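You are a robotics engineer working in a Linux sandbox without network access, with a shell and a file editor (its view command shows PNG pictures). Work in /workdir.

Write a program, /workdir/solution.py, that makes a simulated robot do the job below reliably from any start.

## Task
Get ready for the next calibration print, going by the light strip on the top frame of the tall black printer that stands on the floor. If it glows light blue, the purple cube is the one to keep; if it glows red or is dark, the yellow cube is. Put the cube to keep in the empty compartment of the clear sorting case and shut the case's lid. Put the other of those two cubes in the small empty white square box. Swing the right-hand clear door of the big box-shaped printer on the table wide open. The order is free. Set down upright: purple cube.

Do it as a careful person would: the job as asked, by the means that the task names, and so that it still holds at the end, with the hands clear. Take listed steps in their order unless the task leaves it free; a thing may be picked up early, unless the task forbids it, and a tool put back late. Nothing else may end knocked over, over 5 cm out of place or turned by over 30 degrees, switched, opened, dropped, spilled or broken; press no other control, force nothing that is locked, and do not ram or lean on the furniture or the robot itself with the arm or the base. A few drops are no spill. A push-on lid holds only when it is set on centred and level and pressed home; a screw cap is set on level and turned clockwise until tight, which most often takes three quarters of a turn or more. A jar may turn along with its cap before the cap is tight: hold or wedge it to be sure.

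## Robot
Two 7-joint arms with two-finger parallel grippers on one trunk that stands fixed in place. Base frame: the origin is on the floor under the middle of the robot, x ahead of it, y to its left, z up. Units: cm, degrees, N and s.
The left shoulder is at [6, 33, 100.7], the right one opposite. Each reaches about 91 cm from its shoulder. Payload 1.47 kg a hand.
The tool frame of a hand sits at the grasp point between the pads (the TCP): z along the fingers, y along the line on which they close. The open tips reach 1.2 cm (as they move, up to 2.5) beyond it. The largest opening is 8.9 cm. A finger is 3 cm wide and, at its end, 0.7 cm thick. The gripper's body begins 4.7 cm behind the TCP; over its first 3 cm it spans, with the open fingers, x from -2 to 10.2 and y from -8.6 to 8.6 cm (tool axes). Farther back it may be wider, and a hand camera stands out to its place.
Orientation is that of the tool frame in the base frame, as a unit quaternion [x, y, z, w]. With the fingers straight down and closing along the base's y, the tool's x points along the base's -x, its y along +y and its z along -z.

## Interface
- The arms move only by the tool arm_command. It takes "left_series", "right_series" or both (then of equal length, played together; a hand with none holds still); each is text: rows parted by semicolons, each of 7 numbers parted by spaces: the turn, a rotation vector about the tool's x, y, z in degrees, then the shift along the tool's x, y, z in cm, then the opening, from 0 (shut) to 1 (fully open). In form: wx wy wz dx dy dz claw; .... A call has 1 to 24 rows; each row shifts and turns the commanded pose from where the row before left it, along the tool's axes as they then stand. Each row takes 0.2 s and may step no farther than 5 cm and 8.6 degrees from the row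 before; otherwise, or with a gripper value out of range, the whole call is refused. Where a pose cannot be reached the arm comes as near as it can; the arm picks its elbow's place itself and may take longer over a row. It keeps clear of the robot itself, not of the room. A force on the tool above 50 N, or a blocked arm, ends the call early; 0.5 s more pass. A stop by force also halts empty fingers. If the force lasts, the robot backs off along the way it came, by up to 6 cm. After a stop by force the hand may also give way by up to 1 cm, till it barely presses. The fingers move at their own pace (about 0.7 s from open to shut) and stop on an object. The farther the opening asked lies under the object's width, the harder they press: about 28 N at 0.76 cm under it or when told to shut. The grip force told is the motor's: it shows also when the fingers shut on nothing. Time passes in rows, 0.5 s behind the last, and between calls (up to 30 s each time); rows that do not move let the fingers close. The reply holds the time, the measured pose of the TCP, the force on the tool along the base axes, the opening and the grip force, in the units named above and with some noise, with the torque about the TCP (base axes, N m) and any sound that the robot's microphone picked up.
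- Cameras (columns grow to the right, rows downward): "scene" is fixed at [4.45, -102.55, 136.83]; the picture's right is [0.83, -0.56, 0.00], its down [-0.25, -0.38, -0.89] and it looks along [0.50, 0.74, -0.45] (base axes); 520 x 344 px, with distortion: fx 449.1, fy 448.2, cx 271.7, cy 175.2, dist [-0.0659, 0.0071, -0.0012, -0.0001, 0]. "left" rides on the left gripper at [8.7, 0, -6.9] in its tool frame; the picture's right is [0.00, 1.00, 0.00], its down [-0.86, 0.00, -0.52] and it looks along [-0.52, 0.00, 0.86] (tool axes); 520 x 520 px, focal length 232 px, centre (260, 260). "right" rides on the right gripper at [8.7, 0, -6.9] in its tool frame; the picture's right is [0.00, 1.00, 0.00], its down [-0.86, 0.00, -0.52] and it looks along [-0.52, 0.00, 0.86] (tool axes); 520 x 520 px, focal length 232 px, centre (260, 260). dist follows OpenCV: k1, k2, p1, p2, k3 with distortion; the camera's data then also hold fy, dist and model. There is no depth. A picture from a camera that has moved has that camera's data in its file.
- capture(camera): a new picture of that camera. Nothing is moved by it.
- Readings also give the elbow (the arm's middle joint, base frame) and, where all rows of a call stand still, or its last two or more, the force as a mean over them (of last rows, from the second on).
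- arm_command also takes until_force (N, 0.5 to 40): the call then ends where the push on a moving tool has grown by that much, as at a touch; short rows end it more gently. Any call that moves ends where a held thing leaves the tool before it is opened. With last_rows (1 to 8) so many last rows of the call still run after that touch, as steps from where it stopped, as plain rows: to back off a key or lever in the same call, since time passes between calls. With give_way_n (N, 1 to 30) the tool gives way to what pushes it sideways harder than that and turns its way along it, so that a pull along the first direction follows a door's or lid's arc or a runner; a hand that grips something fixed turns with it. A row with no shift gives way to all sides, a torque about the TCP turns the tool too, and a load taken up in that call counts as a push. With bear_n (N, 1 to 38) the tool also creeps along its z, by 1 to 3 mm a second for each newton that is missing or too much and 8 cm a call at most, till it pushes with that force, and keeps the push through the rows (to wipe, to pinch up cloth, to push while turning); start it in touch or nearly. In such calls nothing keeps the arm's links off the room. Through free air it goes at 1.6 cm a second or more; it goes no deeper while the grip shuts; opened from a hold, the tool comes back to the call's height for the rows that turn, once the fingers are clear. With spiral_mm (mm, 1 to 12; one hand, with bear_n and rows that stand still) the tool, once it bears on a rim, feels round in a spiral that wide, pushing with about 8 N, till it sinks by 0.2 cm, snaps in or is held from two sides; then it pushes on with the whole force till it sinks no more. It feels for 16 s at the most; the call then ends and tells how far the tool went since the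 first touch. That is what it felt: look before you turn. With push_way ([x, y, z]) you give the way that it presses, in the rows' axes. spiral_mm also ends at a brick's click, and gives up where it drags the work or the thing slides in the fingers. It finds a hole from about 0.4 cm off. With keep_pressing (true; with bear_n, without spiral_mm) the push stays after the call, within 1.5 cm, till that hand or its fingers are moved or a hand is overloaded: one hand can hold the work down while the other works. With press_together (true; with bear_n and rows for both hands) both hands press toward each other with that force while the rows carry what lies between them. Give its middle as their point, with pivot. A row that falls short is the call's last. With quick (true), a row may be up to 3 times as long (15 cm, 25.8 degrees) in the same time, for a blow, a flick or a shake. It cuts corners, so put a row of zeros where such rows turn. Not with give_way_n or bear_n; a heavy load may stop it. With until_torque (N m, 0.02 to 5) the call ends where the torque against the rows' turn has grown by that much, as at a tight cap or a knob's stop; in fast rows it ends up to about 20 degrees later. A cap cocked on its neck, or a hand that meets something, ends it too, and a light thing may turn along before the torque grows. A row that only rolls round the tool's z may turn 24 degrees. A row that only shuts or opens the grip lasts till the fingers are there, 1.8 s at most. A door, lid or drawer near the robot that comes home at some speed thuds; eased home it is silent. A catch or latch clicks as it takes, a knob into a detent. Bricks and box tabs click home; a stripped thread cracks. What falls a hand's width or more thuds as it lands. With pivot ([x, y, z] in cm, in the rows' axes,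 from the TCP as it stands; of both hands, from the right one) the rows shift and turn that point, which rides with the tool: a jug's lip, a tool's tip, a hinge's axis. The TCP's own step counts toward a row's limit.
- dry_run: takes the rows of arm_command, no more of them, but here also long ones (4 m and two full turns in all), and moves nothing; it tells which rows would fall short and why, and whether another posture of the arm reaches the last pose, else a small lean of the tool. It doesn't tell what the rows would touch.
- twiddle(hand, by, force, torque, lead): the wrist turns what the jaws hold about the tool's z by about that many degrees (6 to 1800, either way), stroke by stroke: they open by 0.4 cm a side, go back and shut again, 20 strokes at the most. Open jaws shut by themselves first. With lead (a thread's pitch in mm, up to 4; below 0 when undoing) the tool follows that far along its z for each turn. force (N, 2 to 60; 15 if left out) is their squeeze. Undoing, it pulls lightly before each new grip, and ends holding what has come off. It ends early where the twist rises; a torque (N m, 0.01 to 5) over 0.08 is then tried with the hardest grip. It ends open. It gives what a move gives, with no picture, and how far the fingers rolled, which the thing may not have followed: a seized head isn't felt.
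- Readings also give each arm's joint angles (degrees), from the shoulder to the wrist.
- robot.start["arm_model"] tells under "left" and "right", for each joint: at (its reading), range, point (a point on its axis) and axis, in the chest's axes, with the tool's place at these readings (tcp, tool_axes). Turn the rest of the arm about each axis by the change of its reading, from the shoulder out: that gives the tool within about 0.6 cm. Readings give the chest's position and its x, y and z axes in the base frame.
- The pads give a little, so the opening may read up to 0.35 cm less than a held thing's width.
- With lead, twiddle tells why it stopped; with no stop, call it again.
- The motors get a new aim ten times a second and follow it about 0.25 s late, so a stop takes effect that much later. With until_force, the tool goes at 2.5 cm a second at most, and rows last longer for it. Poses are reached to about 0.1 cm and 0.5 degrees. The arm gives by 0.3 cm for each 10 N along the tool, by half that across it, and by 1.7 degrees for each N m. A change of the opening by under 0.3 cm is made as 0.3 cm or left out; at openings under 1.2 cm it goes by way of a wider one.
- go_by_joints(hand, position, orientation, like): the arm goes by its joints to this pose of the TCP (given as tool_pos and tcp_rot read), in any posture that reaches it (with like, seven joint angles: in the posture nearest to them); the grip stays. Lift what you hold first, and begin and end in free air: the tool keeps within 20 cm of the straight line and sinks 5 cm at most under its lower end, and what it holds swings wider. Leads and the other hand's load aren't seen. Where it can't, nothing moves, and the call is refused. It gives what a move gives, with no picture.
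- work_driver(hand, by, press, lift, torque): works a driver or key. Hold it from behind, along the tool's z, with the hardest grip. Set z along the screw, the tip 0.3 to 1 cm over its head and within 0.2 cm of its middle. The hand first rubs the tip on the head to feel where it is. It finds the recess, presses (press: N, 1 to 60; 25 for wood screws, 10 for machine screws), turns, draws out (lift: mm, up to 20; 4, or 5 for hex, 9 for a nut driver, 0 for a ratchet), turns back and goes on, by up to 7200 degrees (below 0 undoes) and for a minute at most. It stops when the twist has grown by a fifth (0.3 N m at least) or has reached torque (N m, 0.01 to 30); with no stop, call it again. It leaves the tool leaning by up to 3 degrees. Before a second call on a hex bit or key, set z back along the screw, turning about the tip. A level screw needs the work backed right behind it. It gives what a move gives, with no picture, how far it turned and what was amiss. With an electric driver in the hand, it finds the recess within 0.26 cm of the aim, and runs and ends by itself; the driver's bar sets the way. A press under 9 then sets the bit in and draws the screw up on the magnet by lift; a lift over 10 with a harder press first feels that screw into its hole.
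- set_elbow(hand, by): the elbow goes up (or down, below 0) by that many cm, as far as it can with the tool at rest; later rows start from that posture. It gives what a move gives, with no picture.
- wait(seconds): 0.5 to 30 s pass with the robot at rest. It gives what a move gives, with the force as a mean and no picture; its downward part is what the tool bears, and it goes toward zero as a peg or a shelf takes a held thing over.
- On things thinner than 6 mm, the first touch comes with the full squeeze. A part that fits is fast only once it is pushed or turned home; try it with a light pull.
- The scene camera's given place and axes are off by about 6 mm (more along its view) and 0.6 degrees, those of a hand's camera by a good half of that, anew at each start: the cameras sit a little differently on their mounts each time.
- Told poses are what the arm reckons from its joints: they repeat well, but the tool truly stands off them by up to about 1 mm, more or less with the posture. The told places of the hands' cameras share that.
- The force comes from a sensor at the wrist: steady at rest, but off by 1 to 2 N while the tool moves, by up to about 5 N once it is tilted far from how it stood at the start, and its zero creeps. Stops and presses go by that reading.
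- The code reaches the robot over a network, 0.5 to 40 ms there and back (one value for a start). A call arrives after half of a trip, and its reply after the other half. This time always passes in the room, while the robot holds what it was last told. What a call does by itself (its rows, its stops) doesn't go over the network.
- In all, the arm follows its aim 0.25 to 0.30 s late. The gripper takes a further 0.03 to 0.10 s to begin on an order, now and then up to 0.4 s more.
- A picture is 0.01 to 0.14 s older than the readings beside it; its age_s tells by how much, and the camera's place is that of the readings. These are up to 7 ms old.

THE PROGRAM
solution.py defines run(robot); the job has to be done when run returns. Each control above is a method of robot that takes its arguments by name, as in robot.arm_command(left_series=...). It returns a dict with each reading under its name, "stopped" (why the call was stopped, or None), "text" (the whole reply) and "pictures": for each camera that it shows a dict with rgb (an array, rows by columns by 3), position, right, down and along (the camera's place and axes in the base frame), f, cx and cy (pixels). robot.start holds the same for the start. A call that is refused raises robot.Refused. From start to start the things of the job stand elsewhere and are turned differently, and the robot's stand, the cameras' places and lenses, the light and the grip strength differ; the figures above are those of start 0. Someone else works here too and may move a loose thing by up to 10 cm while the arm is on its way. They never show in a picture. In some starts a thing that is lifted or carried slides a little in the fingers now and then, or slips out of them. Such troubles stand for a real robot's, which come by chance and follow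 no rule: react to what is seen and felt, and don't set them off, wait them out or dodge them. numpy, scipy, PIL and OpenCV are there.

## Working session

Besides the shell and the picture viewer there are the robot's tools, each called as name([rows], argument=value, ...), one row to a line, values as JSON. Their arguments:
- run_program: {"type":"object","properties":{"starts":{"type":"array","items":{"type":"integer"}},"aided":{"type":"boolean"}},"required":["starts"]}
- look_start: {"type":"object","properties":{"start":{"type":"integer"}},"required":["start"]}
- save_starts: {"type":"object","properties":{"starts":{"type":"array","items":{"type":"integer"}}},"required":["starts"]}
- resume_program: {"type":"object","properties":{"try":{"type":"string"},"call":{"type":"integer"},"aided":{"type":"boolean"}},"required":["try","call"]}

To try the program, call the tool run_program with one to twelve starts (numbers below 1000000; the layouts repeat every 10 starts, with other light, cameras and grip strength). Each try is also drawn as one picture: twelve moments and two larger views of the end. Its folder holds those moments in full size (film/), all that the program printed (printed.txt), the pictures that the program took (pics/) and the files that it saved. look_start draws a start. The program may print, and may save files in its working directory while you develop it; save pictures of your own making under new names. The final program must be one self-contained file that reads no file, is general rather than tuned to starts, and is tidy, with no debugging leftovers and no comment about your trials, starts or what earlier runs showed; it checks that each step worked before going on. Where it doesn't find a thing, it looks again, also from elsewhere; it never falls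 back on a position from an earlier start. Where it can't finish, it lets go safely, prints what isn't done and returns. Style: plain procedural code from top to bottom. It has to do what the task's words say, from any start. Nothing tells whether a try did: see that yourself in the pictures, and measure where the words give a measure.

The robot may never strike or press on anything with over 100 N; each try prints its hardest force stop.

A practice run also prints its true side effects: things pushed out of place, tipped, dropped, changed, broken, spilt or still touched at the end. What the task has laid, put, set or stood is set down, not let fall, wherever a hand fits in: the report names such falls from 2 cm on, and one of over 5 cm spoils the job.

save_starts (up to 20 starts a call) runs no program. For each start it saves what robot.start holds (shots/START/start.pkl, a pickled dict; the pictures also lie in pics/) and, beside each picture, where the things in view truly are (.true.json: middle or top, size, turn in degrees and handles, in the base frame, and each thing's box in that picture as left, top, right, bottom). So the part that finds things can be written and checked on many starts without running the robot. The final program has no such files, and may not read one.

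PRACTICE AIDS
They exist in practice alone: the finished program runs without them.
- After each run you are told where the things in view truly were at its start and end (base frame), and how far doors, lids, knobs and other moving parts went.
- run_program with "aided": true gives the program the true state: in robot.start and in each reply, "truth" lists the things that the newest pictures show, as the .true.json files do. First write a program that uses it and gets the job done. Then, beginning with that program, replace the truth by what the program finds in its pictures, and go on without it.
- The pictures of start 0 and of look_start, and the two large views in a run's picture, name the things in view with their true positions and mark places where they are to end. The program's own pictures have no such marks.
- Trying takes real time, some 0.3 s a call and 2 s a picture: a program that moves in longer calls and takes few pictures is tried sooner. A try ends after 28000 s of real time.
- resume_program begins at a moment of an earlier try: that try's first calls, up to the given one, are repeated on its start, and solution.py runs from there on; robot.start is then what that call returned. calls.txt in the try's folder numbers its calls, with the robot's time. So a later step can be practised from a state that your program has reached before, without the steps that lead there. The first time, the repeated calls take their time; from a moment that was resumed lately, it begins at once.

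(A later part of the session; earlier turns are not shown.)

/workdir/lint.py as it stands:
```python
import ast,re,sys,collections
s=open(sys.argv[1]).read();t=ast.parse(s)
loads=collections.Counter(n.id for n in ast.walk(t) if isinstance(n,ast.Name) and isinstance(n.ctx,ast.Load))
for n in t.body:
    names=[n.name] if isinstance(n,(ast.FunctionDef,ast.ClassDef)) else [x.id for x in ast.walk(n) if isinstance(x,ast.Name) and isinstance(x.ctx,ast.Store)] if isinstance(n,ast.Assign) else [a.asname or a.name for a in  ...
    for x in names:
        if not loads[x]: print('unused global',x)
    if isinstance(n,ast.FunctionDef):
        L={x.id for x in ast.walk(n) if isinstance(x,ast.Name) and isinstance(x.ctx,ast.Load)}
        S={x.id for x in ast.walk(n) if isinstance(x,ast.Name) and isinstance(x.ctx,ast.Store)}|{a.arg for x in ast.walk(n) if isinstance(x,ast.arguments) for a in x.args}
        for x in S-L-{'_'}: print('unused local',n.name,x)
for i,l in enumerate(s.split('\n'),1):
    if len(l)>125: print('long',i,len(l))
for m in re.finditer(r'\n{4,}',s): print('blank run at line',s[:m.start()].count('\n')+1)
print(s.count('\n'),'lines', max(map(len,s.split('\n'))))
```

```bash
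cd /workdir && sed -n 900,1290p solution.py
```

```text
    poses = rough_front(views)
    for blur in (4, 2, 1):
        gradients = [slopes(greenness(view), blur, 0.1 / blur) for view in views]
        poses = [polish(lambda p: match(p, gradients), pose, [0.3 * blur] * 3) for pose in poses]
        poses = sorted(poses, key=lambda p: -match(p, gradients))[:blur // 2 or 1]
    x, y, yaw = poses[0]
    WORLD["room"] = (*from_front(np.zeros((1, 3)), x, y, yaw)[0, :2], yaw)
    return match(poses[0], gradients)


def find_room(robot):
    """Find the room from the first pictures, or from more pictures taken with the hands turned."""
    views = [as_view(shot, camera) for camera, shot in robot.start["pictures"].items()]
    for roll in (35, -70, None):
        if locate_room(views) > 1.5:
            WORLD["hinge"] = in_room(DOOR_HINGE)
            return
        for hand in HANDS if roll else ():
            pos, rot = hand_pose(hand)
            move(robot, hand, pos, rot @ about_z(roll), FULL_OPENING, until_force=8)
            views.append(picture(robot, hand))
    raise Trouble("the box printer was not found")


# ---------------------------------------------------------------- finding the things on the table

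WORK_AREA = ((50, -76), (112, -19.9))                    # the table beside the box printer, in room coordinates
SEARCH_SPOTS = [(73, -39), (72, -32), (70, -47), (84, -34), (62, -38), (92, -40)]
HUES = {"purple": 62, "yellow": -82, "green": -143}      # directions in the plane of colour_ratios()
CLEAR_OUTLINE = 0.6                                      # a cube that matches less than this is partly hidden
SLANT = 0.6                                              # the most that a look for the case may lean, as a slope
COMPARTMENT_WIDTH = 4.96
COMPARTMENTS = np.arange(-1.5, 2) * COMPARTMENT_WIDTH
# Straight lines of a thing in its own frame: the axis that they lie across, where on it, and their two ends.
BOX_LINES = [(axis, side * (BOX_WIDTH / 2 - 0.15), -2.8, 2.8) for axis in (0, 1) for side in (-1, 1)]
CASE_LINES = ([(0, x, -9.4, 9.4) for x in (0.25, 12.45)]
              + [(1, k * COMPARTMENT_WIDTH, 0.8, 11.9) for k in range(-2, 3)])


def in_work_area(points):
    flat = to_room(points)[..., :2]
    return np.all((flat > WORK_AREA[0]) & (flat < WORK_AREA[1]), axis=-1)


def behind_furniture(view, point):
    line = to_room(np.linspace(point, view["eye"], 40))
    return any(np.all((line > low) & (line < high), axis=1).any() for low, high in FURNITURE.values())


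def tint(view, name):
    """How surely each pixel has the colour of one of the cubes, from 0 to 1."""
    red, blue = colour_ratios(view)
    along, across = np.tensordot(about_z(-HUES[name])[:2, :2], [red, blue], 1)
    return np.clip((along - 3 * np.maximum(abs(across) - 0.12 * along - 0.02, 0)) / 0.4, 0, 1).astype(np.float32)


def box_mouth(view):
    """The part of a picture that shows the inside of the box, as ones and zeros."""
    mouth = np.zeros(view["brightness"].shape, np.float32)
    if "box" in WORLD:
        (origin, rot), half = thing_frame("box"), BOX_WIDTH / 2 - 0.5
        pixels = project(view, origin + corners((-half, -half, BOX_HEIGHT), (half, half, BOX_HEIGHT)) @ rot.T)
        if in_picture(view, pixels, -500).all():
            cv2.fillConvexPoly(mouth, cv2.convexHull(np.int32(pixels)), 1)
    return mouth


def find_cube(view, name):
    """The pose of a cube, fitted by its outline to the best patch of its colour, or None."""
    colour = tint(view, name)
    gradient = slopes(colour, 0.8, 0.08)
    body = corners((-1, -1, 0), (1, 1, CUBE_SIZE + 0.1 * (name == "purple")))

    def outline(pose, height, scale=1.0):
        pixels = project(view, body @ about_z(pose[2]).T + [pose[0], pose[1], height])
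        return pixels.mean(0) + scale * (silhouette(pixels) - pixels.mean(0))

    def match(pose, height, window):
        pixels = outline(pose, height)
        return (edge_strength(gradient, pixels) * sample(window, pixels)).mean()

    _, _, stats, middles = cv2.connectedComponentsWithStats(np.uint8((colour > 0.55) & (free_part(view) > 0)))
    mouth, found = box_mouth(view), []
    for area, middle in zip(stats[1:, cv2.CC_STAT_AREA], middles[1:]):
        spot = on_level(view, middle, TABLE_TOP + 1)[0]
        depth = (spot - view["eye"]) @ view["axes"][2]
        size = area * (depth / view["focal"][0] / CUBE_SIZE) ** 2
        if not (3 < depth < 60 and 0.3 < size < 4 and in_work_area(spot)) or behind_furniture(view, spot):
            continue
        height, window = TABLE_TOP + CASE_FLOOR * over_case(spot), free_part(view)
        if sample(mouth, middle[None])[0] > 0.5:
            height, window = TABLE_TOP + BOX_FLOOR, window * mouth
            spot = on_level(view, middle, height + 0.8 * CUBE_SIZE)[0]
        poses = [polish(lambda p: match(p, height, window), [*spot[:2], yaw], [0.4, 0.4, 12]) for yaw in (0, 30, 60)]
        score, pose = max((match(pose, height, window), tuple(pose)) for pose in poses)
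        inside, outside = (sample(colour, outline(pose, height, scale)).mean() for scale in (0.6, 1.5))
        if score > 0.35 and inside - outside > 0.3:
            found.append((score, pose))
    if not found:
        return None
    score, pose = max(found)
    agrees = name in WORLD and np.linalg.norm(np.subtract(pose, WORLD[name])[:2]) < 2.5
    return WORLD[name] if score < CLEAR_OUTLINE and agrees and name != WORLD.get("moving") else pose


def plan_view(view, image, middle, rot, step, count):
    """A hand camera's image laid on the level plane through middle, with rows along the x of rot; NaN where unseen."""
    corner = middle - step * (count // 2) * (rot[:, 0] + rot[:, 1]) - view["eye"]
    lens = np.array([[view["focal"][0], 0, view["centre"][0]], [0, view["focal"][1], view["centre"][1]], [0, 0, 1]])
    mapping = lens @ view["axes"] @ np.c_[step * rot[:, 1], step * rot[:, 0], corner]
    laid = cv2.warpPerspective(image, mapping, (count, count), flags=cv2.INTER_LINEAR | cv2.WARP_INVERSE_MAP,
                               borderValue=np.nan)
    steps = np.arange(count)
    return np.where(mapping[2, 0] * steps + mapping[2, 1] * steps[:, None] + mapping[2, 2] > 1, laid, np.nan)


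def seen_brightness(view):
    if "seen" not in view:
        view["seen"] = np.where(free_part(view) > 0, cv2.GaussianBlur(view["brightness"], (0, 0), 0.6), np.nan)
    return view["seen"]


def evidence(contrast, clear):
    """From -1 to 1, with contrasts well over clear counting alike, and 0 for what is unseen."""
    return np.nan_to_num(np.tanh(contrast / clear))


def rim_evidence(laid, _away):
    """The box's rim is a line that is brighter than both its sides."""
    return evidence(laid(BOX_HEIGHT, 0) - np.maximum(laid(BOX_HEIGHT, -0.45), laid(BOX_HEIGHT, 0.45)), 0.06)


def wall_evidence(laid, away):
    """A clear wall has a bright line along its top and its foot, and its face is darker than what lies round it."""
    top, foot = CASE_HEIGHT - 0.1, 0.15
    lines = [evidence(laid(height, 0) - (laid(height, -0.3) + laid(height, 0.3)) / 2, 0.03) for height in (top, foot)]
    round_it = np.where(away, laid(top, 0.15) + laid(foot, -0.15), laid(top, -0.15) + laid(foot, 0.15)) / 2
    return 0.3 * lines[0] + 0.2 * lines[1] + 0.5 * evidence(round_it - laid((top + foot) / 2, 0), 0.03)


def line_scores(view, lines, judge, middle, yaw, reach, step):
    """How well a thing's lines show for places up to reach from middle. Returns the scores and the places."""
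    margin = int(max(abs(end) for line in lines for end in line[1:]) / step) + 2
    half, rot = int(reach / step), about_z(yaw)
    count = 2 * (half + margin) + 1
    offsets = (np.arange(count) - count // 2) * step
    sums = []
    for axis in (0, 1):
        def laid(height, aside):
            return plan_view(view, seen_brightness(view), middle + height * UP + aside * rot[:, axis], rot, step, count)

        shown = judge(laid, np.expand_dims(offsets > (view["eye"] - middle) @ rot[:, axis], 1 - axis))
        sums.append(np.cumsum(shown.T if axis else shown, axis=1))
    total, span = 0, np.arange(-half, half + 1) + count // 2
    for axis, at, first, last in lines:
        row, share = divmod(at / step, 1)
        part = sums[axis][:, span + round(last / step)] - sums[axis][:, span + round(first / step)]
        part = (1 - share) * part[span + int(row)] + share * part[span + int(row) + 1]
        total = total + (part.T if axis else part)
    x, y = grid(offsets[span], offsets[span])
    return total.ravel() * step / sum(last - first for _, _, first, last in lines), middle + np.c_[x, y] @ rot.T[:2]


def line_points(lines, count):
    return np.array([(at, along, 0) if axis == 0 else (along, at, 0)
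                     for axis, at, first, last in lines for along in np.linspace(first, last, count)])


def fit_lines(view, lines, judge, pose, reach, step, turns, stiffness=0.0):
    """The best pose for a thing's lines round a given pose, with its score. stiffness holds it to that pose."""
    middle, best = np.array([*pose[:2], TABLE_TOP]), (-np.inf, pose)
    for turned in turns:
        scores, places = line_scores(view, lines, judge, middle, pose[2] + turned, reach, step)
        scores -= stiffness * (((places - middle) ** 2).sum(1) + (turned / 6) ** 2)
        ends = line_points(lines, 2) @ about_z(pose[2] + turned).T
        top = np.argsort(-scores)[:3000]
        for k in top[in_work_area(places[top, None] + ends).all(1)][:1]:
            best = max(best, (scores[k], (*places[k, :2], pose[2] + turned)))
    return best


def sight_spot(view):
    """Where a hand's camera is aimed at the table."""
    return on_level(view, project(view, view["eye"] + 10 * view["tool"][1] @ CAMERA_SIGHT), TABLE_TOP)[0]


def find_box(view):
    """The pose of the white box, where it was last seen or anywhere else in the picture, or None."""
    if "box" in WORLD:
        score, pose = fit_lines(view, BOX_LINES, rim_evidence, WORLD["box"], 1.2, 0.1, np.arange(-6, 6.1), 0.02)
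        rim = line_points(BOX_LINES, 8) @ about_z(pose[2]).T + [*pose[:2], TABLE_TOP + BOX_HEIGHT]
        if score > 0.36 * max(unhidden(view, project(view, rim)).mean(), 0.45):
            return pose
    anywhere = (*in_room([*np.mean(WORK_AREA, axis=0), 0])[:2], 0)
    pose = fit_lines(view, BOX_LINES, rim_evidence, anywhere, 36, 0.25, np.arange(0, 90, 6))[1]
    score, pose = fit_lines(view, BOX_LINES, rim_evidence, pose, 0.6, 0.1, np.arange(-4, 4.1))
    rim = line_points(BOX_LINES, 3) @ about_z(pose[2]).T + [*pose[:2], TABLE_TOP]
    return pose if score > 0.45 and sum(map(over_case, rim)) < 3 else None


def compartments(view, pose):
    """For each compartment of the case: how much of its floor is seen, and how much of that is covered by parts."""
    step, count, rot = 0.1, 201, about_z(pose[2])
    middle = [*pose[:2], TABLE_TOP] + rot @ [CASE_DEPTH / 2, 0, CASE_FLOOR + 0.3]
    laid = plan_view(view, seen_brightness(view), middle, rot, step, count)
    seen = np.isfinite(laid)
    laid = np.where(seen, laid, np.median(laid[seen]) if seen.any() else 0)
    contrast = laid - cv2.medianBlur(np.uint8(laid * 44 + 0.5), 61) / 44
    _, patch, stats, _ = cv2.connectedComponentsWithStats(np.uint8(contrast > 0.2))
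    glare = (stats[:, [cv2.CC_STAT_WIDTH, cv2.CC_STAT_HEIGHT]].max(1) * step > 2.2)[patch] & (patch > 0)
    seen &= cv2.dilate(np.uint8(glare), np.ones((5, 5), np.uint8)) == 0
    x, y = np.meshgrid(*2 * [(np.arange(count) - count // 2) * step], indexing="ij")
    contrast -= np.median((contrast * seen)[abs(x[:, 0]) < 5], axis=0)   # takes out the dividers
    covered = seen & ((contrast < -0.15) | (contrast > 0.25))
    floors = [(abs(x) < 5) & (abs(y - middle) < 2) for middle in COMPARTMENTS]
    return (np.array([seen[floor].mean() for floor in floors]),
            np.array([covered[floor].sum() / (seen[floor].sum() + 1) for floor in floors]))


def empty_compartment(view, pose):
    """The middle of the one compartment without parts, along the hinge; None if the picture doesn't show that plainly."""
    seen, covered = compartments(view, pose)
    if "compartment" in WORLD:
        return WORLD["compartment"] if covered[COMPARTMENTS != WORLD["compartment"]].min() > 0.025 else None
    first, second = np.argsort(covered)[:2]
    return COMPARTMENTS[first] if seen[first] > 0.55 and covered[second] > 0.025 + 2 * covered[first] else None


def track_case(view, faint=0.36):
    """The pose of the case if its walls show, both ways, about where they were last seen; or None.

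    Walls that show only faintly confirm the old pose without changing it.
    """
    pose = fit_lines(view, CASE_LINES, wall_evidence, WORLD["case"], 1.0, 0.1, np.arange(-2, 2.1, 0.5), 0.1)[1]
    scores = [fit_lines(view, [line for line in CASE_LINES if line[0] == axis], wall_evidence, pose, 0, 0.1, [0])[0]
              for axis in (0, 1)]
    if scores[0] > 0.27 and scores[1] > 0.12:
        return pose
    return WORLD["case"] if sum(scores) > faint and min(scores) > 0.04 else None


def find_case(view):
    """The pose of the case, open toward the table's front, anywhere in a picture from above; or None."""
    facing = (*sight_spot(view)[:2], WORLD["room"][2] + 180)
    x, y, yaw = fit_lines(view, CASE_LINES, wall_evidence, facing, 26, 0.25, np.arange(-75, 76, 2.5))[1]
    aside = about_z(yaw)[:2, 1] * COMPARTMENT_WIDTH
    fits = [fit_lines(view, CASE_LINES, wall_evidence, (*((x, y) + k * aside), yaw), 1.6, 0.1, np.arange(-2, 2.1, 0.5))
            for k in range(-2, 3)]
    for score, pose in sorted(fits, reverse=True):
        eye = (view["eye"] - [*pose[:2], TABLE_TOP]) @ about_z(pose[2]) - [CASE_DEPTH / 2, 0, 0]
        empty = empty_compartment(view, pose)
        if score > 0.27 and empty is not None and abs(eye[:2]).max() < SLANT * eye[2]:
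            WORLD["compartment"] = empty
            return pose
    return None


def note_things(view, case_lost=False):
    """Bring WORLD up to date with a hand camera's picture. Returns the names of the things found in it."""
    found = {"case": find_case(view) if case_lost else track_case(view), "box": find_box(view)}
    WORLD.update({name: pose for name, pose in found.items() if pose})
    found.update({name: find_cube(view, name) for name in HUES if not (view["holding"] and name == WORLD["moving"])})
    WORLD.update({name: pose for name, pose in found.items() if pose})
    return {name for name, pose in found.items() if pose}


def search(robot, names):
    """Look down at the table from one place after another until the named things are seen. Returns the last picture."""
    missing = set(names)
    for k, spot in enumerate(SEARCH_SPOTS * 2):
        known = [name for name in sorted(missing) if name in WORLD]
        target = in_room([*spot, TABLE_TOP])
        if known and k % 3 == 0:
            origin, rot = thing_frame(known[0])
            target = origin + rot[:, 0] * CASE_DEPTH / 2 * (known[0] == "case")
        toward_eye = about_z(WORLD["room"][2]) @ [-0.35, -0.1 if to_room(target)[1] > -45 else 0.1, 1]
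        try:
            view = look(robot, target, toward_eye, (28, 38))
        except Unreachable:
            continue
        missing -= note_things(view, "case" in missing)
        if not missing:
            return view
    raise Trouble(f"could not find: {', '.join(sorted(missing))}")


# ---------------------------------------------------------------- which way up the purple cube is

RING_RADIUS = 0.5   # of the dark ring that marks the purple cube's top
UNSEEN, PLAIN, RINGED = range(3)


def face_marking(view, face):
    """What a picture shows of the purple cube's face that looks along the z of the given axes."""
    middle = cube_foot("purple") + (UP + face[:, 2]) * CUBE_SIZE / 2
    offsets, radii = np.linspace(-0.3, 0.3, 13), RING_RADIUS + np.array([-0.22, 0, 0.22])
    x, y, radius, angle = grid(offsets, offsets, radii, np.radians(np.arange(0, 360, 15)))
    points = middle + np.c_[x + radius * np.cos(angle), y + radius * np.sin(angle)] @ face.T[:2]
    pixels, sight = project(view, points).reshape(len(offsets) ** 2, len(radii), -1, 2), view["eye"] - middle
    if unit(sight) @ face[:, 2] < 0.3 + np.linalg.norm(sight) / 150 or unhidden(view, pixels).mean() < 0.95:
        return UNSEEN
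    inner, ring, outer = np.moveaxis(sample(cv2.GaussianBlur(view["brightness"], (0, 0), 0.5), pixels), 1, 0)
    return RINGED if np.percentile(np.minimum(inner, outer) - ring, 30, axis=1).max() > 0.025 else PLAIN


def side_to_raise(robot, view):
    """The direction of the side to roll on top if the purple cube has tumbled, or None if it stands upright.

    While the ring isn't found, the top and the sides that the picture doesn't show are looked at from close by.
    """
    faces = [np.eye(3), *(about_z(WORLD["purple"][2] + np.arange(0, 360, 90)) @ about_y(90))]
    markings = np.array([face_marking(view, face) for face in faces])
    for k, face in enumerate(faces):
        if RINGED not in markings and (k == 0 or markings[k] == UNSEEN):
            try:
                view = look(robot, cube_foot("purple") + UP, face[:, 2] + UP, (14, 24))
            except Unreachable:
                continue
            pose = find_cube(view, "purple")
            if pose:
                WORLD["purple"] = pose
                markings = np.maximum(markings, [face_marking(view, face) for face in faces])
    top, sides = markings[0], markings[1:]
    if top == RINGED or (top == UNSEEN and RINGED not in sides):
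        return None
    likeliest = np.flatnonzero(sides == (RINGED if RINGED in sides else sides.min()))
    return faces[1 + RNG.choice(likeliest)][:, 2]


# ---------------------------------------------------------------- the light strip

STRIP_ENDS = np.array([[17.7, -58.0, 91.5], [9.1, -71.9, 91.5]])   # in room coordinates


def strip_colour(view):
    """What the strip shows in a picture: light blue, red or dark; None if the frame that bears it isn't in sight."""
    height, share = grid(np.arange(-1.6, 1.61, 0.1), np.linspace(0.1, 0.9, 60))
    points = STRIP_ENDS[0] + share[:, None] * (STRIP_ENDS[1] - STRIP_ENDS[0]) + height[:, None] * UP
    pixels = project(view, in_room(points)).reshape(-1, 60, 2)
    red, green, blue = (sample(view["rgb"][..., k].astype(np.float32), pixels) for k in range(3))
    glows = {"light blue": (np.minimum(green, blue) > 130) & (red < 0.87 * np.minimum(green, blue)),
             "red": (red > 110) & (np.maximum(green, blue) < 0.75 * red)}
    for colour, lit in glows.items():
        if cv2.dilate(np.uint8(lit), np.ones((5, 1), np.uint8)).mean(1).max() > 0.85:   # the logo is much shorter
            return colour
    frame = (np.maximum(red, np.maximum(green, blue)) < 110) & unhidden(view, pixels)
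    return "dark" if frame[4:24].mean() > 0.7 else None


def read_strip(robot):
    """Look at the strip. It only counts as dark once it has looked so from two places."""
    colours = []
    for aside in (0, 25, -25, 10, -10):
        toward_eye = about_z(WORLD["room"][2] + aside) @ [-0.8, 0.5, 0.6]
        try:
            colours.append(strip_colour(look(robot, in_room(STRIP_ENDS.mean(0)), toward_eye, (25, 35))))
        except Unreachable:
            continue
        if colours[-1] in ("light blue", "red") or colours.count("dark") == 2:
            WORLD["strip"] = colours[-1]
            return
    raise Trouble("the light strip could not be seen")


# ---------------------------------------------------------------- the door's handle

def handle_scores(view, angles):
    """How plainly both sides of the handle's bar show in a picture, for each door angle."""
    angle, outward = grid(angles, np.arange(-0.6, 0.61, 0.1))
    origin, rot = door_frame(angle)
    bars = origin + rot @ HANDLE + rot[..., 1] * outward[:, None]
    across = unit(np.cross(bars - view["eye"], UP)) * HANDLE_WIDTH / 2
    gradient, sides = slopes(view["brightness"], 1.2, 0.012), []
    for side in (across, -across):
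        pixels = project(view, (bars + side)[:, None] + np.linspace(-6, 6, 32)[:, None] * UP)
        strength = edge_strength(gradient, pixels) * unhidden(view, pixels)
        sides.append(abs(strength.reshape(-1, 4, 8).mean(2)).mean(1))
    return np.sqrt(sides[0] * sides[1]).reshape(len(angles), -1).max(1)


def door_as_thought(view):
    """Whether the handle shows where it should. If it plainly shows elsewhere, the door's angle is corrected."""
    angles = np.arange(0, DOOR_STOP + 0.1, 0.25)
    scores = handle_scores(view, angles)
    if scores[abs(angles - WORLD["door"]) < 4].max() > 0.35 or scores.max() < 0.6:
        return True
    WORLD["door"] = angles[scores.argmax()]
    return False


# ---------------------------------------------------------------- planning a cube's move
```

```bash
cd /workdir && sed -n 1290,1560p solution.py
```

```text
# ---------------------------------------------------------------- planning a cube's move

CUBE_OPENING = 3.4     # round a cube before it is gripped
TIP_LIFT = 0.4         # from the cube's foot up to the pads' lowest corner
HOVER = 4.5            # from the table up to the foot of a carried cube
TILTS = np.arange(0, 61, 5)
ROLL = 60              # a cube that is turned this far and set on its edge settles on the next face


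def tip_pose(corner, heading, tilt, flipped, opening):
    """The tool pose that puts the lowest corner of the fingertips at a point."""
    rot = pointing(heading, tilt, flipped)
    return corner - rotate(pointing(heading, tilt), [PAD_WIDTH / 2, 0, tip_reach(opening)]), rot


def grip_pose(foot, heading, tilt, flipped):
    """The tool pose for a cube that stands at foot, with the part of the pads that dips into the case centred on it."""
    backward = np.less(tilt, 0)
    heading, tilt, flipped = heading + 180 * backward, abs(tilt), flipped + backward
    lean, dip = np.radians(tilt), CASE_HEIGHT - CASE_FLOOR - TIP_LIFT
    behind, ahead = dip * np.tan(lean), np.minimum(PAD_WIDTH * np.cos(lean), dip / np.tan(lean + 1e-6))
    corner = foot + about_z(heading)[..., 0] * ((behind - ahead) / 2)[..., None] + TIP_LIFT * UP
    return tip_pose(corner, heading, tilt, flipped, CUBE_SIZE)


def set_down_choices(target):
    """Where a cube's foot may be put for a target, the tool's heading there, and a cost for each choice."""
    if target == "case":
        origin, rot = thing_frame("case")
        depth, side = grid((7.5, 8.5, 9.5), (-90, 90))
        spots = np.c_[depth, np.full(len(depth), WORLD["compartment"]), np.full(len(depth), CASE_FLOOR)]
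        return origin + spots @ rot.T, WORLD["case"][2] + side, 0.5 * (9.5 - depth)
    if target == "box":
        heading, ahead = grid(np.arange(0, 360, 15), (-0.7, 0, 0.8, 1.6))
        spots = about_z(heading)[..., 0] * ahead[:, None] + BOX_FLOOR * UP
        return thing_frame("box")[0] + spots, heading, 0.1 * abs(ahead)
    x, y, heading = grid(np.arange(56, 75, 3), np.arange(-42, -27, 3), np.arange(0, 360, 90))
    spots = in_room(np.c_[x, y, np.full(len(x), TABLE_TOP)])
    room = np.min([block_gap(spots[None] + UP, np.zeros(len(x)), *shape)[0] for name, shape in obstacles().items()
                   if name not in ("table", WORLD["moving"])], axis=0)
    best = np.argsort(0.1 * x - np.minimum(room, 7))[:32]
    return spots[best], heading[best] + WORLD["room"][2], -0.1 * room[best]


def cube_scenes(target):
    """Arguments for clearance() while the cube is taken, carried and set down."""
    common = {"without": (WORLD["moving"],), "close": True}
    from_case = over_case(cube_foot(WORLD["moving"]))
    return ({**common, "opening": CUBE_OPENING, "touching": ("table", "case") if from_case else ("table",)},
            {**common, "opening": CUBE_SIZE},
            {**common, "opening": CUBE_SIZE + 0.8, "touching": ("table", "case") if target == "case" else ("table",)})


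def carry_pose(way, share):
    """The tool pose at a share of the way from above the cube's old place to above its new one."""
    share = np.asarray(share, float)
    s = share[..., None]
    foot = (1 - s) * way["start"] + s * way["end"] + 4 * s * (1 - s) * way["bend"]
    foot[..., 2] = TABLE_TOP + HOVER
    tilt = (1 - share) * way["tilt"] + share * way["end tilt"]
    return grip_pose(foot, way["heading"] + way["spin"] * share ** way["lag"], tilt, way["flipped"])


def set_down_pose(way):
    return grip_pose(way["end"], way["heading"] + way["spin"], way["end tilt"], way["flipped"])


def best_carry(hand, q, grips, target, lifted, trials):
    """Try random ways to the target, each from one of the postures q with the grip that belongs to it.

    Returns the best way with its score, or None.
    """
    taking, carrying, setting = cube_scenes(target)
    spots, headings, costs = set_down_choices(target)
    least = (LEAST_GAP + ALARM_GAP) / 2 if lifted else LEAST_GAP
    kinds, kind = np.unique(np.c_[grips["end tilt"], grips["flipped"]], axis=0, return_inverse=True)
    k, choice = (a.astype(int) for a in grid(range(len(kinds)), range(len(spots))))
    there, index = postures(hand, *grip_pose(spots[choice], headings[choice], *kinds[k].T), step=15)
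    pick = some(len(there), 9000)
    usable = np.zeros(len(k), bool)
    if len(pick):
        usable[index[pick][clearance(hand, there[pick], **setting) > least]] = True
    start, choice = np.nonzero(usable.reshape(len(kinds), -1)[kind.ravel()])
    if not len(start):
        return None
    spin = wrap(headings[choice] - grips["heading"][start])
    weight = np.exp(-abs(spin) / (60 if target == "box" else 200) - 3 * grips["cost"][start] - costs[choice])
    pick = RNG.choice(len(start), trials, p=weight / weight.sum())
    start, choice, spin = start[pick], choice[pick], spin[pick]
    spin -= 360 * np.sign(spin) * (RNG.uniform(60, 300, trials) < abs(spin))
    way = {name: values[start] for name, values in grips.items()}
    end = spots[choice] - about_z(headings[choice])[..., 0] * way["back"][:, None] * (0.2 if target == "case" else 1)
    way.update(end=end, spin=spin, lag=RNG.choice([1, 1, 1.7], trials),
               bend=RNG.normal(0, 3, (trials, 3)) * [1, 1, 0] * RNG.integers(2, size=(trials, 1)))
    low, rot = set_down_pose(way)
    steps = [(*carry_pose(way, np.full(trials, s)), carrying if s or lifted else taking) for s in np.linspace(0, 1, 15)]
    steps += [(low + rise * UP, rot, setting) for rise in (2.8, 1.4, 0)]
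    trail, gaps = rehearse(hand, q[start], steps, least)
    score = (np.minimum(gaps.min(0), GOOD_GAP) + 0.2 * np.minimum(gaps, GOOD_GAP + 2).mean(0) - way["cost"] - costs[choice]
             - 0.002 * abs(spin) - 0.03 * np.linalg.norm(way["bend"], axis=1))
    best = score.argmax()
    if not np.isfinite(score[best]):
        return None
    return {"score": score[best], "hand": hand, "target": target, "above": trail[0, best],
            **{name: values[best] for name, values in way.items()}}


def plan_transfer(target, skews=(0, -10, 10), raised=None):
    """Choose the hand, the grip and the way for the cube that is to be moved. Returns None if there is none.

    skews are the angles by which the jaws may stand off the cube's faces, so that they take it by two edges.
    raised is the direction of a side that is to be rolled on top on the way.
    """
    foot, headings, backs = cube_foot(WORLD["moving"]), WORLD[WORLD["moving"]][2] + np.arange(0, 360, 90), (0, 0.4, 0.8)
    if over_case(foot):   # the fingers only fit in the middle of a compartment, closing along its length
        x, y, _ = relative_to("case", foot)
        foot = foot + thing_frame("case")[1] @ [np.clip(CASE_DEPTH / 2 - x, -0.3, 0.3), min(COMPARTMENTS - y, key=abs), 0]
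        headings, skews, backs = WORLD["case"][2] + np.array([-90, 90]), [0], [0]
    skew, back, heading, tilt, flipped = grid(skews, backs, headings, TILTS, (0, 1))
    heading += skew
    ahead = about_z(heading)[..., 0]
    start, end_tilt = foot - ahead * back[:, None], tilt if raised is None else tilt + ROLL * np.round(ahead @ raised)
    suited = (end_tilt <= TILTS[-1]) & ((end_tilt != tilt) | (raised is None))
    costs = 0.05 * abs(skew) + 0.5 * back + tilt * (0.02 if target == "case" else 0.008)
    ways = []
    for hand in HANDS:
        q, index = postures(hand, *grip_pose(start, heading, tilt, flipped), step=10)
        q, index = q[suited[index]], index[suited[index]]
        if not len(q):
            continue
        pick = np.argsort(costs[index] * (skew[index] != 0) + back[index] + RNG.uniform(0, 2, len(q)))[:14000]
        q, index = q[pick], index[pick]
        gap = np.minimum(clearance(hand, q, **cube_scenes(target)[0]), 1.0 + 0.25 * slack(q))
        q, index, gap = (a[gap > LEAST_GAP] for a in (q, index, gap))
        if len(q):
            cost = GOOD_GAP - merit(hand, q, gap, GOOD_GAP) + costs[index]
            grips = {"start": start[index], "heading": heading[index], "tilt": tilt[index], "end tilt": end_tilt[index],
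                     "flipped": flipped[index], "back": back[index], "cost": 0.5 * cost}
            ways.append(best_carry(hand, q, grips, target, False, 1500))
    return max(filter(None, ways), key=lambda way: way["score"], default=None)


def next_transfer(target, raised):
    """Plan the cube's way to its target, or the roll that it needs first; failing that, to a handier place."""
    way = None
    if not over_case(cube_foot(WORLD["moving"])):
        way = plan_transfer(target) if raised is None else plan_transfer("table", [0], raised)
    way = way or plan_transfer("table") or plan_transfer("table", skews=(-28, -20, 20, 28))
    if way is None:
        raise Trouble(f"the {WORLD['moving']} cube can't be reached")
    return way


def grip_now(way):
    """The heading and the tilt that the hand has by now, and where the foot of a cube in it would be."""
    pos, rot = hand_pose(way["hand"])
    jaws = rot[:, 1] * (-1 if way["flipped"] else 1)
    heading = np.degrees(np.arctan2(jaws[1], jaws[0])) - 90
    tilt = np.degrees(np.arctan2(rot[:, 2] @ about_z(heading)[:, 0], -rot[2, 2]))
    return {"heading": heading, "tilt": tilt, "start": pos - grip_pose(np.zeros(3), heading, tilt, way["flipped"])[0]}


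def replan_carry(way, target):
    """A way to the target for the cube in the hand, from where the hand is now."""
    grip = {**grip_now(way), "cost": 0.0, **{name: way[name] for name in ("end tilt", "flipped", "back")}}
    grips = {name: np.array([value]) for name, value in grip.items()}
    return best_carry(way["hand"], joints(way["hand"])[None], grips, target, True, 1000)


# ---------------------------------------------------------------- moving a cube

def holds_cube(hand):
    return 0.75 < NOW[hand + "_opening"] / CUBE_SIZE < 1.5 and NOW[hand + "_gripper_force"] > 5


def lower(robot, hand, pos, rot, opening, beyond=0.0):
    """Go down gently to a pose and a little beyond, until something is touched. Returns the height left over."""
    if not move(robot, hand, pos + 1.8 * UP, rot, opening, step=0.3, until_force=4)["stopped"]:
        move(robot, hand, pos - beyond * UP, rot, opening, step=0.12, until_force=2.5)
    return hand_pose(hand)[0][2] - pos[2]


def rise(robot, hand, height, opening):
    pos, rot = hand_pose(hand)
    return move(robot, hand, pos + height * UP, rot, opening, step=0.6)


def shift_of(name, before):
    """How a thing has moved since it was last seen: a shift in the base frame and a turn."""
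    change = np.subtract(WORLD[name], before)
    return np.array([*change[:2], 0]), wrap(change[2], 360 if name == "case" else 90)


def take_cube(robot, way):
    """Go over the cube, look at it again, grip and lift it. Returns whether it is in the hand."""
    hand, name = way["hand"], WORLD["moving"]
    bring(robot, hand, way["above"], CUBE_OPENING, close=True)
    before = WORLD[name]
    if name not in note_things(picture(robot, hand)):
        return False
    shift, turned = shift_of(name, before)
    pos, rot = grip_pose(way["start"] + shift, way["heading"] + turned, way["tilt"], way["flipped"])
    path = pos + np.linspace(HOVER, 0, 4)[:, None] * UP, [rot] * 4
    if np.linalg.norm(shift) > 1.2 or abs(turned) > 10 or path_gap(hand, *path, **cube_scenes("table")[0]) < ALARM_GAP:
        return False
    move(robot, hand, pos + HOVER * UP, rot, CUBE_OPENING)
    left_over = lower(robot, hand, pos, rot, CUBE_OPENING)
    if left_over < 0.5:
        set_opening(robot, hand, 0)
    if left_over < 0.5 and holds_cube(hand):
        rise(robot, hand, HOVER - left_over, 0)
        return holds_cube(hand)
    set_opening(robot, hand, CUBE_OPENING)
    rise(robot, hand, HOVER - left_over, CUBE_OPENING)
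    return False


def sees_target(view, target):
    """Whether a picture from over the box or the case shows it, and the compartment still empty."""
    if target not in note_things(view):
        return False
    return target == "box" or compartments(view, WORLD["case"])[1][COMPARTMENTS == WORLD["compartment"]][0] < 0.03


def carry_cube(robot, way, trusted):
    """Carry the cube in the hand to its target, look at that again, and set the cube down.

    If the target doesn't show and its place isn't trusted, the cube is set on the table and False is returned.
    """
    hand, name, target, found = way["hand"], WORLD["moving"], way["target"], True
    for attempt in range(7):
        way = attempt < 4 and found and replan_carry(way, target) or replan_carry(way, "table")
        if way is None:
            raise Trouble(f"no clear way to carry the {name} cube")
        target = way["target"]
        length = np.linalg.norm(way["end"] - way["start"]) + 2 * np.linalg.norm(way["bend"])
        angle = abs(way["spin"]) + abs(way["end tilt"] - way["tilt"])
        shares = np.linspace(0, 1, 2 + int(way["lag"] * max(length / 1.2, angle / 5)))[1:]
        lead(robot, hand, *carry_pose(way, shares), 0, cube_scenes(target)[1])
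        pos, rot = set_down_pose(way)
        WORLD[name] = (*grip_now(way)["start"][:2], WORLD[name][2])
        if not holds_cube(hand):
            return found
        if np.linalg.norm(hand_pose(hand)[0][:2] - pos[:2]) > 1:
            continue
        if target != "table":
            before = WORLD[target]
            found = sees_target(picture(robot, hand), target) or trusted
            shift, turned = shift_of(target, before)
            if not found or np.linalg.norm(shift) > 0.8 or abs(turned) > (4 if target == "case" else 15):
                continue
            spin = about_z(turned if target == "case" else 0)
            pos, rot = thing_frame(target)[0] + spin @ (pos + shift - thing_frame(target)[0]), spin @ rot
        drop = TABLE_TOP + HOVER - way["end"][2]
        if path_gap(hand, pos + np.linspace(drop, 0, 4)[:, None] * UP, [rot] * 4, **cube_scenes(target)[2]) < ALARM_GAP:
            continue
        move(robot, hand, pos + drop * UP, rot, 0)
        left_over = lower(robot, hand, pos, rot, 0, beyond=0.5)
        opening = 0 if left_over > 1.5 and holds_cube(hand) else max(NOW[hand + "_opening"], CUBE_SIZE) + 0.7
        if opening:
            set_opening(robot, hand, opening)
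        rise(robot, hand, drop - left_over, opening)
        if opening:
            return found
    raise Trouble(f"found no place to set the {name} cube down")


def is_placed(name, target):
    foot = cube_foot(name)
    if target == "box":
        return over_box(foot)
```

```bash
cd /workdir && sed -n 1560,1840p solution.py
```

```text
        return over_box(foot)
    return over_case(foot) and abs(relative_to("case", foot)[1] - WORLD["compartment"]) < COMPARTMENT_WIDTH / 2


def put_cube(robot, name, target):
    """Put a cube in the case or the box, and see that it is there; the purple one upright."""
    WORLD["moving"], trusted = name, False
    view = search(robot, [name]) if is_placed(name, target) else None
    for _ in range(10):
        raised = side_to_raise(robot, view) if view and name == "purple" else None
        if raised is None and is_placed(name, target):
            return
        way = next_transfer(target, raised)
        found = not take_cube(robot, way) or carry_cube(robot, way, trusted)
        set_opening(robot, way["hand"], CUBE_OPENING + 1)
        view = picture(robot, way["hand"])
        if name not in note_things(view):
            view = search(robot, [name])
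        if not found:
            before = WORLD[target]
            search(robot, [target])
            trusted = np.linalg.norm(shift_of(target, before)[0]) < 0.8
    raise Trouble(f"the {name} cube would not go in the {target}")


# ---------------------------------------------------------------- the lid

LID_REACH = 11.5    # from the hinge to where the fingertips bear on the lid
LID_PRESS = 10.0    # the lid is pushed by its arc down to this angle, and from there straight down
LID_FORCE = 40.0    # the lid is pressed no deeper once it pushes back with this force
PUSHING_LID = {"opening": 0, "close": True, "without": ("lid", "purple", "yellow"), "touching": ("case",)}


def lid_pose(push, angle, back=0.0):
    """The pose of the shut fingers with their lower corner on the lid's arc, or drawn back from there."""
    origin, rot = lid_frame(angle)
    corner = origin + LID_REACH * rot[..., 0] + np.asarray(push["side"])[..., None] * rot[..., 1]
    pos, tool = tip_pose(corner, WORLD["case"][2] + 180 + push["swivel"], push["tilt"], push["flipped"], 0)
    return pos - back * tool[..., 2], tool


def plan_lid_push():
    """Choose how to hook the shut fingers over the lid's upper edge and draw it forward and down."""
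    names = ("start", "side", "swivel", "tilt", "flipped")
    pushes = dict(zip(names, grid(WORLD["lid"] + np.array([12, 16, 20, 25]), np.arange(-7, 7.1, 1.75), (-20, 0, 20),
                                  np.arange(5, 46, 5), (0, 1))))
    free = {"opening": 0, "close": True}
    plans = []
    for hand in HANDS:
        q, index = postures(hand, *lid_pose(pushes, pushes["start"]), step=12)
        pick = some(len(q), 15000)
        if not len(pick):
            continue
        q, index = q[pick], index[pick]
        gap = clearance(hand, q, **free)
        cost = 0.06 * abs(pushes["side"]) + 0.015 * abs(pushes["swivel"]) + 0.01 * abs(pushes["tilt"] - 20)
        pick = np.argsort(cost[index] - merit(hand, q, gap) + RNG.uniform(0, 0.5, len(q)))[:800]
        q, push, cost = q[pick], {name: values[index[pick]] for name, values in pushes.items()}, cost[index[pick]]
        trail, entry = rehearse(hand, q, [(*lid_pose(push, push["start"], back), free) for back in (0, 1.5, 3, 5)])
        arc = [(*lid_pose(push, share * push["start"]), PUSHING_LID) for share in np.linspace(1, 0, 13)]
        gap = np.minimum(entry.min(0), rehearse(hand, q, arc)[1].min(0))
        score = np.where(gap > LEAST_GAP, merit(hand, q, gap) - cost, -np.inf)
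        best = score.argmax()
        if np.isfinite(score[best]):
            plans.append({"score": score[best], "hand": hand, "outside": trail[-1, best],
                          **{name: values[best] for name, values in push.items()}})
    return max(plans, key=lambda plan: plan["score"], default=None)


def press_lid(robot, push):
    """Press the lowered lid harder and harder until it clicks. Returns its height then, over that of a shut lid."""
    hand, (pos, rot), clicks = push["hand"], lid_pose(push, 0.0), NOW["clicks"]
    touched = move(robot, hand, pos - 0.4 * UP, rot, 0, step=0.08, until_force=3)["stopped"]
    if touched and hand_pose(hand)[0][2] > pos[2] + 0.3:
        for depth in (0.2, 0.6, 0.8, 1.0, 1.15, 1.3, 1.45):
            if NOW["clicks"] > clicks or NOW[hand + "_contact_force"][2] > LID_FORCE:
                break
            move(robot, hand, pos - depth * UP, rot, 0, step=0.08, until_force=30)
    return hand_pose(hand)[0][2] - pos[2]


def shut_lid(robot):
    """Draw the lid down and press it until it clicks."""
    felt_shut, searched = 0, False
    for _ in range(5):
        push = plan_lid_push()
        if push is None:
            raise Trouble("the lid can't be reached")
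        hand, clicks = push["hand"], NOW["clicks"]
        bring(robot, hand, push["outside"], 0, close=True)
        if not searched and not track_case(picture(robot, hand), faint=0.1):
            search(robot, ["case"])
            searched = True
            continue
        angles, reached = np.linspace(push["start"], LID_PRESS, 41), 0
        if not move(robot, hand, *lid_pose(push, angles[0]), 0, step=0.4, until_force=3)["stopped"]:
            reached = lead(robot, hand, *lid_pose(push, angles[1:]), 0, PUSHING_LID, until_force=10)
        WORLD["lid"] = min(WORLD["lid"], angles[reached]) if angles[reached] > 45 else LID_OPEN
        if reached == len(angles) - 1:
            height = press_lid(robot, push)
            felt_shut += -0.1 < height < 0.35
            if felt_shut == 2 or (NOW["clicks"] > clicks and height < 0.45):
                WORLD["lid"] = 0.0
        pos, rot = hand_pose(hand)
        move(robot, hand, pos + 2 * UP - 2 * rot[:, 2], rot, 0, step=0.5)
        if WORLD["lid"] == 0:
            return
        search(robot, ["case"])
    raise Trouble("the lid would not click shut")


# ---------------------------------------------------------------- the door

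DOOR_GOAL = DOOR_STOP - 4
HANDLE_OPENING, HANDLE_WIDTH = 5.0, 1.8
HANDLE_DEPTH = 1.5                       # from the fingertips back to the bar's middle
DOOR_YIELD = np.array([0, 0.01, 0.01])   # cm given for each N felt: along the swing, along the door, upward


def handle_pose(grip, angle, back=0.0):
    """The tool pose that holds the door's handle at a door angle, or one drawn back from there."""
    origin, rot = door_frame(angle)
    tool = rot @ pointing(grip["swivel"], grip["tilt"], grip["flipped"])
    bar = origin + rot @ HANDLE + np.asarray(grip["rise"])[..., None] * UP
    return bar - tool[..., 2] * (tip_reach(HANDLE_WIDTH) - HANDLE_DEPTH + back), tool


def door_step(grip, angle, back=None):
    """A step for rehearse(): the handle held, or the open hand drawn back from it."""
    scene = {"opening": HANDLE_WIDTH if back is None else HANDLE_OPENING, "close": True, "touching": ("handle",),
             "instead": door_blocks(angle)}
    return (*handle_pose(grip, angle, back or 0.0), scene)


def plan_pull():
    """Choose the hand and the grip that take the door farthest open in one go."""
    grips = dict(zip(("swivel", "tilt", "flipped", "rise"),
                     grid(np.arange(-50, 51, 10), np.arange(40, 141, 10), (0, 1), (-1.5, 0, 1.5))))
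    angles, plans = np.linspace(WORLD["door"], DOOR_GOAL, 2 + int(abs(DOOR_GOAL - WORLD["door"]) / 6)), []
    for hand in HANDS:
        q, index = postures(hand, *handle_pose(grips, angles[0]), step=12)
        pick = some(len(q), 12000)
        if not len(pick):
            continue
        pick = pick[clearance(hand, q[pick], **door_step(grips, angles[0], 0)[2]) > LEAST_GAP + 0.3]
        pick = pick[some(len(pick), 4000)]
        q, grip = q[pick], {name: values[index[pick]] for name, values in grips.items()}
        trail, gaps = rehearse(hand, q, [door_step(grip, angle) for angle in angles], LEAST_GAP + 0.3)
        last = np.maximum(np.isfinite(gaps).sum(0) - 1, 0)
        worth = (merit(hand, q, gaps.min(0, where=np.isfinite(gaps), initial=9))
                 - 0.015 * abs(grip["swivel"]) - 0.01 * abs(grip["tilt"] - 90))
        best = np.argsort(-angles[last] / 8 - worth)[:60]
        shaken = np.repeat(best, 8)
        steps = [door_step({name: values[shaken] for name, values in grip.items()}, angle) for angle in angles]
        reached = np.isfinite(rehearse(hand, q[shaken], steps, LEAST_GAP, jitter=1.5)[1]).sum(0).reshape(-1, 8).mean(1)
        for k, count in zip(best, reached):
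            one = {name: values[k] for name, values in grip.items()}
            entry, way_back = (rehearse(hand, trail[n, k][None], [door_step(one, angles[n], back) for back in (0, 2, 4)])
                               for n in (0, last[k]))
            if last[k] > 0 and min(entry[1].min(), way_back[1].min()) > LEAST_GAP:
                plans.append({"score": worth[k] + 0.75 * min(count, last[k] + 1), "hand": hand,
                              "outside": entry[0][-1, 0], "end": angles[last[k]], **one})
    return max(plans, key=lambda plan: plan["score"], default=None)


def holds_handle(hand):
    return abs(NOW[hand + "_opening"] - HANDLE_WIDTH) < 0.5


def felt_door_angle(grip):
    """The door's angle, going by the place of the hand that holds it."""
    now, shut = (pos - WORLD["hinge"] for pos in (hand_pose(grip["hand"])[0], handle_pose(grip, 0.0)[0]))
    return wrap(np.degrees(np.arctan2(now[1], now[0]) - np.arctan2(shut[1], shut[0])))


def pull_door(robot, grip):
    """Grip the handle and lead it round the hinge, giving way to what the wrist feels. Ends with the hand drawn back."""
    hand = grip["hand"]
    set_opening(robot, hand, HANDLE_OPENING)
    blocked = move(robot, hand, *handle_pose(grip, WORLD["door"]), HANDLE_OPENING, step=0.4, until_force=5)["stopped"]
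    unloaded = np.array(NOW[hand + "_contact_force"]) @ door_frame(WORLD["door"])[1]
    if not blocked:
        order(robot, "arm_command", **{hand + "_series": "; ".join(["0 0 0 0 0 0 0"] * 6)}, give_way_n=4)
    start = WORLD["door"]
    while not blocked and holds_handle(hand) and start < DOOR_GOAL:
        angles = np.linspace(start, min(start + np.clip(2 * start, 2, 7), DOOR_GOAL), 5)
        ahead = [door_step(grip, angle) for angle in angles[2::2]] + [door_step(grip, angles[-1], back) for back in (2, 4)]
        if rehearse(hand, joints(hand)[None], ahead)[1].min() < LEAST_GAP - 0.1:
            break
        places, rots = map(np.array, zip(*[handle_pose(grip, angle) for angle in angles]))
        frames = door_frame(angles)[1]
        push = np.array(NOW[hand + "_contact_force"]) @ frames[0] - unloaded
        offset = (hand_pose(hand)[0] - places[0]) @ frames[0] * [0, 1, 1] + DOOR_YIELD * push
        blocked = run_poses(robot, hand, (places + frames @ offset)[1:], rots[1:], 0)["stopped"]
        start = angles[-1]
        if holds_handle(hand):
            WORLD["door"] = felt_door_angle(grip)
    set_opening(robot, hand, HANDLE_OPENING)
    pos, rot = hand_pose(hand)
    move(robot, hand, pos - 4 * rot[:, 2], rot, HANDLE_OPENING, step=0.5, until_force=8)


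def open_door(robot):
    """Swing the door open, in as many pulls as the arms' reach calls for."""
    for _ in range(8):
        grip = plan_pull()
        if grip is None:
            break
        hand = grip["hand"]
        bring(robot, hand, grip["outside"], HANDLE_OPENING, close=True)
        if not door_as_thought(picture(robot, hand)):
            continue
        pull_door(robot, grip)
        stayed = door_as_thought(picture(robot, hand))
        leave(robot, hand, close=True)
        if stayed and WORLD["door"] > DOOR_GOAL - 6:
            return
    raise Trouble(f"the door stands at about {WORLD['door']:.0f} degrees")


# ---------------------------------------------------------------- the job

def let_go(robot):
    """Set down what a hand still holds, open the fingers and draw the hands out of narrow places."""
    for hand in HANDS:
        try:
            pos, rot = hand_pose(hand)
            if holds_cube(hand) and pos[2] < TABLE_TOP + 12:
                move(robot, hand, pos - 8 * UP, rot, 0, step=0.2, until_force=3)
            if NOW[hand + "_gripper_force"] > 5:
                set_opening(robot, hand, NOW[hand + "_opening"] + 1.5)
            leave(robot, hand, close=True)
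        except Trouble as why:
            print(f"The {hand} hand may not be clear: {why}")


def attempt(robot, step, *arguments):
    """Run one step of the job, a second time if need be. Returns why it failed, or None."""
    for _ in range(2):
        try:
            step(robot, *arguments)
            return None
        except Trouble as trouble:
            why = str(trouble)
            let_go(robot)
    return why


def sort_cubes(robot):
    """Put both cubes away and shut the case. Returns what is left undone, with the reasons."""
    why = attempt(robot, read_strip) or attempt(robot, search, ("case", "box", "purple", "yellow"))
    if why:
        return [f"the cubes and the lid: {why}"]
    keep, other = ("purple", "yellow") if WORLD["strip"] == "light blue" else ("yellow", "purple")
    print(f"The light strip is {WORLD['strip']}, so the {keep} cube is the one to keep.")
    failed = {}
    for name, target in 2 * [(other, "box"), (keep, "case")]:   # one cube may be in the other's way
        if failed.get(name, True):
            failed[name] = attempt(robot, put_cube, name, target)
    undone = [f"putting the {name} cube away: {why}" for name, why in failed.items() if why]
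    why = "the cube to keep is not in the case" if failed[keep] else attempt(robot, shut_lid)
    return undone + [f"shutting the lid: {why}"] * bool(why)


def run(robot):
    NOW.update(robot.start, clicks=0)
    WORLD.update(door=0.0, lid=LID_OPEN)
    why = attempt(robot, find_room) or attempt(robot, fold_arms)
    if why:
        print(f"Nothing is done: {why}")
        return
    undone = sort_cubes(robot)
    why = attempt(robot, open_door)
    attempt(robot, fold_arms)
    for text in undone + [f"opening the door: {why}"] * bool(why):
        print(f"Not done: {text}")
    if not undone and not why:
        print("The job is done.")
```

```bash
cd /workdir && sed -i 's/\btrials\b/count/g' parts/60_cubes.py && sed -i 's/Try random ways to the target, each from/Try count random ways to the target, each from/' parts/60_cubes.py && cat parts/[1-9]*.py > solution.py && python lint.py solution.py && sed -n 1357,1398p solution.py && grep -n "truth\|open(\|pickle\|imwrite" solution.py; cp solution.py final_v1.py
```

```text
unused local rim_evidence _away
unused global run
1837 lines 125
def best_carry(hand, q, grips, target, lifted, count):
    """Try count random ways to the target, each from one of the postures q with the grip that belongs to it.

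    Returns the best way with its score, or None.
    """
    taking, carrying, setting = cube_scenes(target)
    spots, headings, costs = set_down_choices(target)
    least = (LEAST_GAP + ALARM_GAP) / 2 if lifted else LEAST_GAP
    kinds, kind = np.unique(np.c_[grips["end tilt"], grips["flipped"]], axis=0, return_inverse=True)
    k, choice = (a.astype(int) for a in grid(range(len(kinds)), range(len(spots))))
    there, index = postures(hand, *grip_pose(spots[choice], headings[choice], *kinds[k].T), step=15)
    pick = some(len(there), 9000)
    usable = np.zeros(len(k), bool)
    if len(pick):
        usable[index[pick][clearance(hand, there[pick], **setting) > least]] = True
    start, choice = np.nonzero(usable.reshape(len(kinds), -1)[kind.ravel()])
    if not len(start):
        return None
    spin = wrap(headings[choice] - grips["heading"][start])
    weight = np.exp(-abs(spin) / (60 if target == "box" else 200) - 3 * grips["cost"][start] - costs[choice])
    pick = RNG.choice(len(start), count, p=weight / weight.sum())
    start, choice, spin = start[pick], choice[pick], spin[pick]
    spin -= 360 * np.sign(spin) * (RNG.uniform(60, 300, count) < abs(spin))
    way = {name: values[start] for name, values in grips.items()}
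    end = spots[choice] - about_z(headings[choice])[..., 0] * way["back"][:, None] * (0.2 if target == "case" else 1)
    way.update(end=end, spin=spin, lag=RNG.choice([1, 1, 1.7], count),
               bend=RNG.normal(0, 3, (count, 3)) * [1, 1, 0] * RNG.integers(2, size=(count, 1)))
    low, rot = set_down_pose(way)
    steps = [(*carry_pose(way, np.full(count, s)), carrying if s or lifted else taking) for s in np.linspace(0, 1, 15)]
    steps += [(low + rise * UP, rot, setting) for rise in (2.8, 1.4, 0)]
    trail, gaps = rehearse(hand, q[start], steps, least)
    score = (np.minimum(gaps.min(0), GOOD_GAP) + 0.2 * np.minimum(gaps, GOOD_GAP + 2).mean(0) - way["cost"] - costs[choice]
             - 0.002 * abs(spin) - 0.03 * np.linalg.norm(way["bend"], axis=1))
    best = score.argmax()
    if not np.isfinite(score[best]):
        return None
    return {"score": score[best], "hand": hand, "target": target, "above": trail[0, best],
            **{name: values[best] for name, values in way.items()}}


def plan_transfer(target, skews=(0, -10, 10), raised=None):
    """Choose the hand, the grip and the way for the cube that is to be moved. Returns None if there is none.
```

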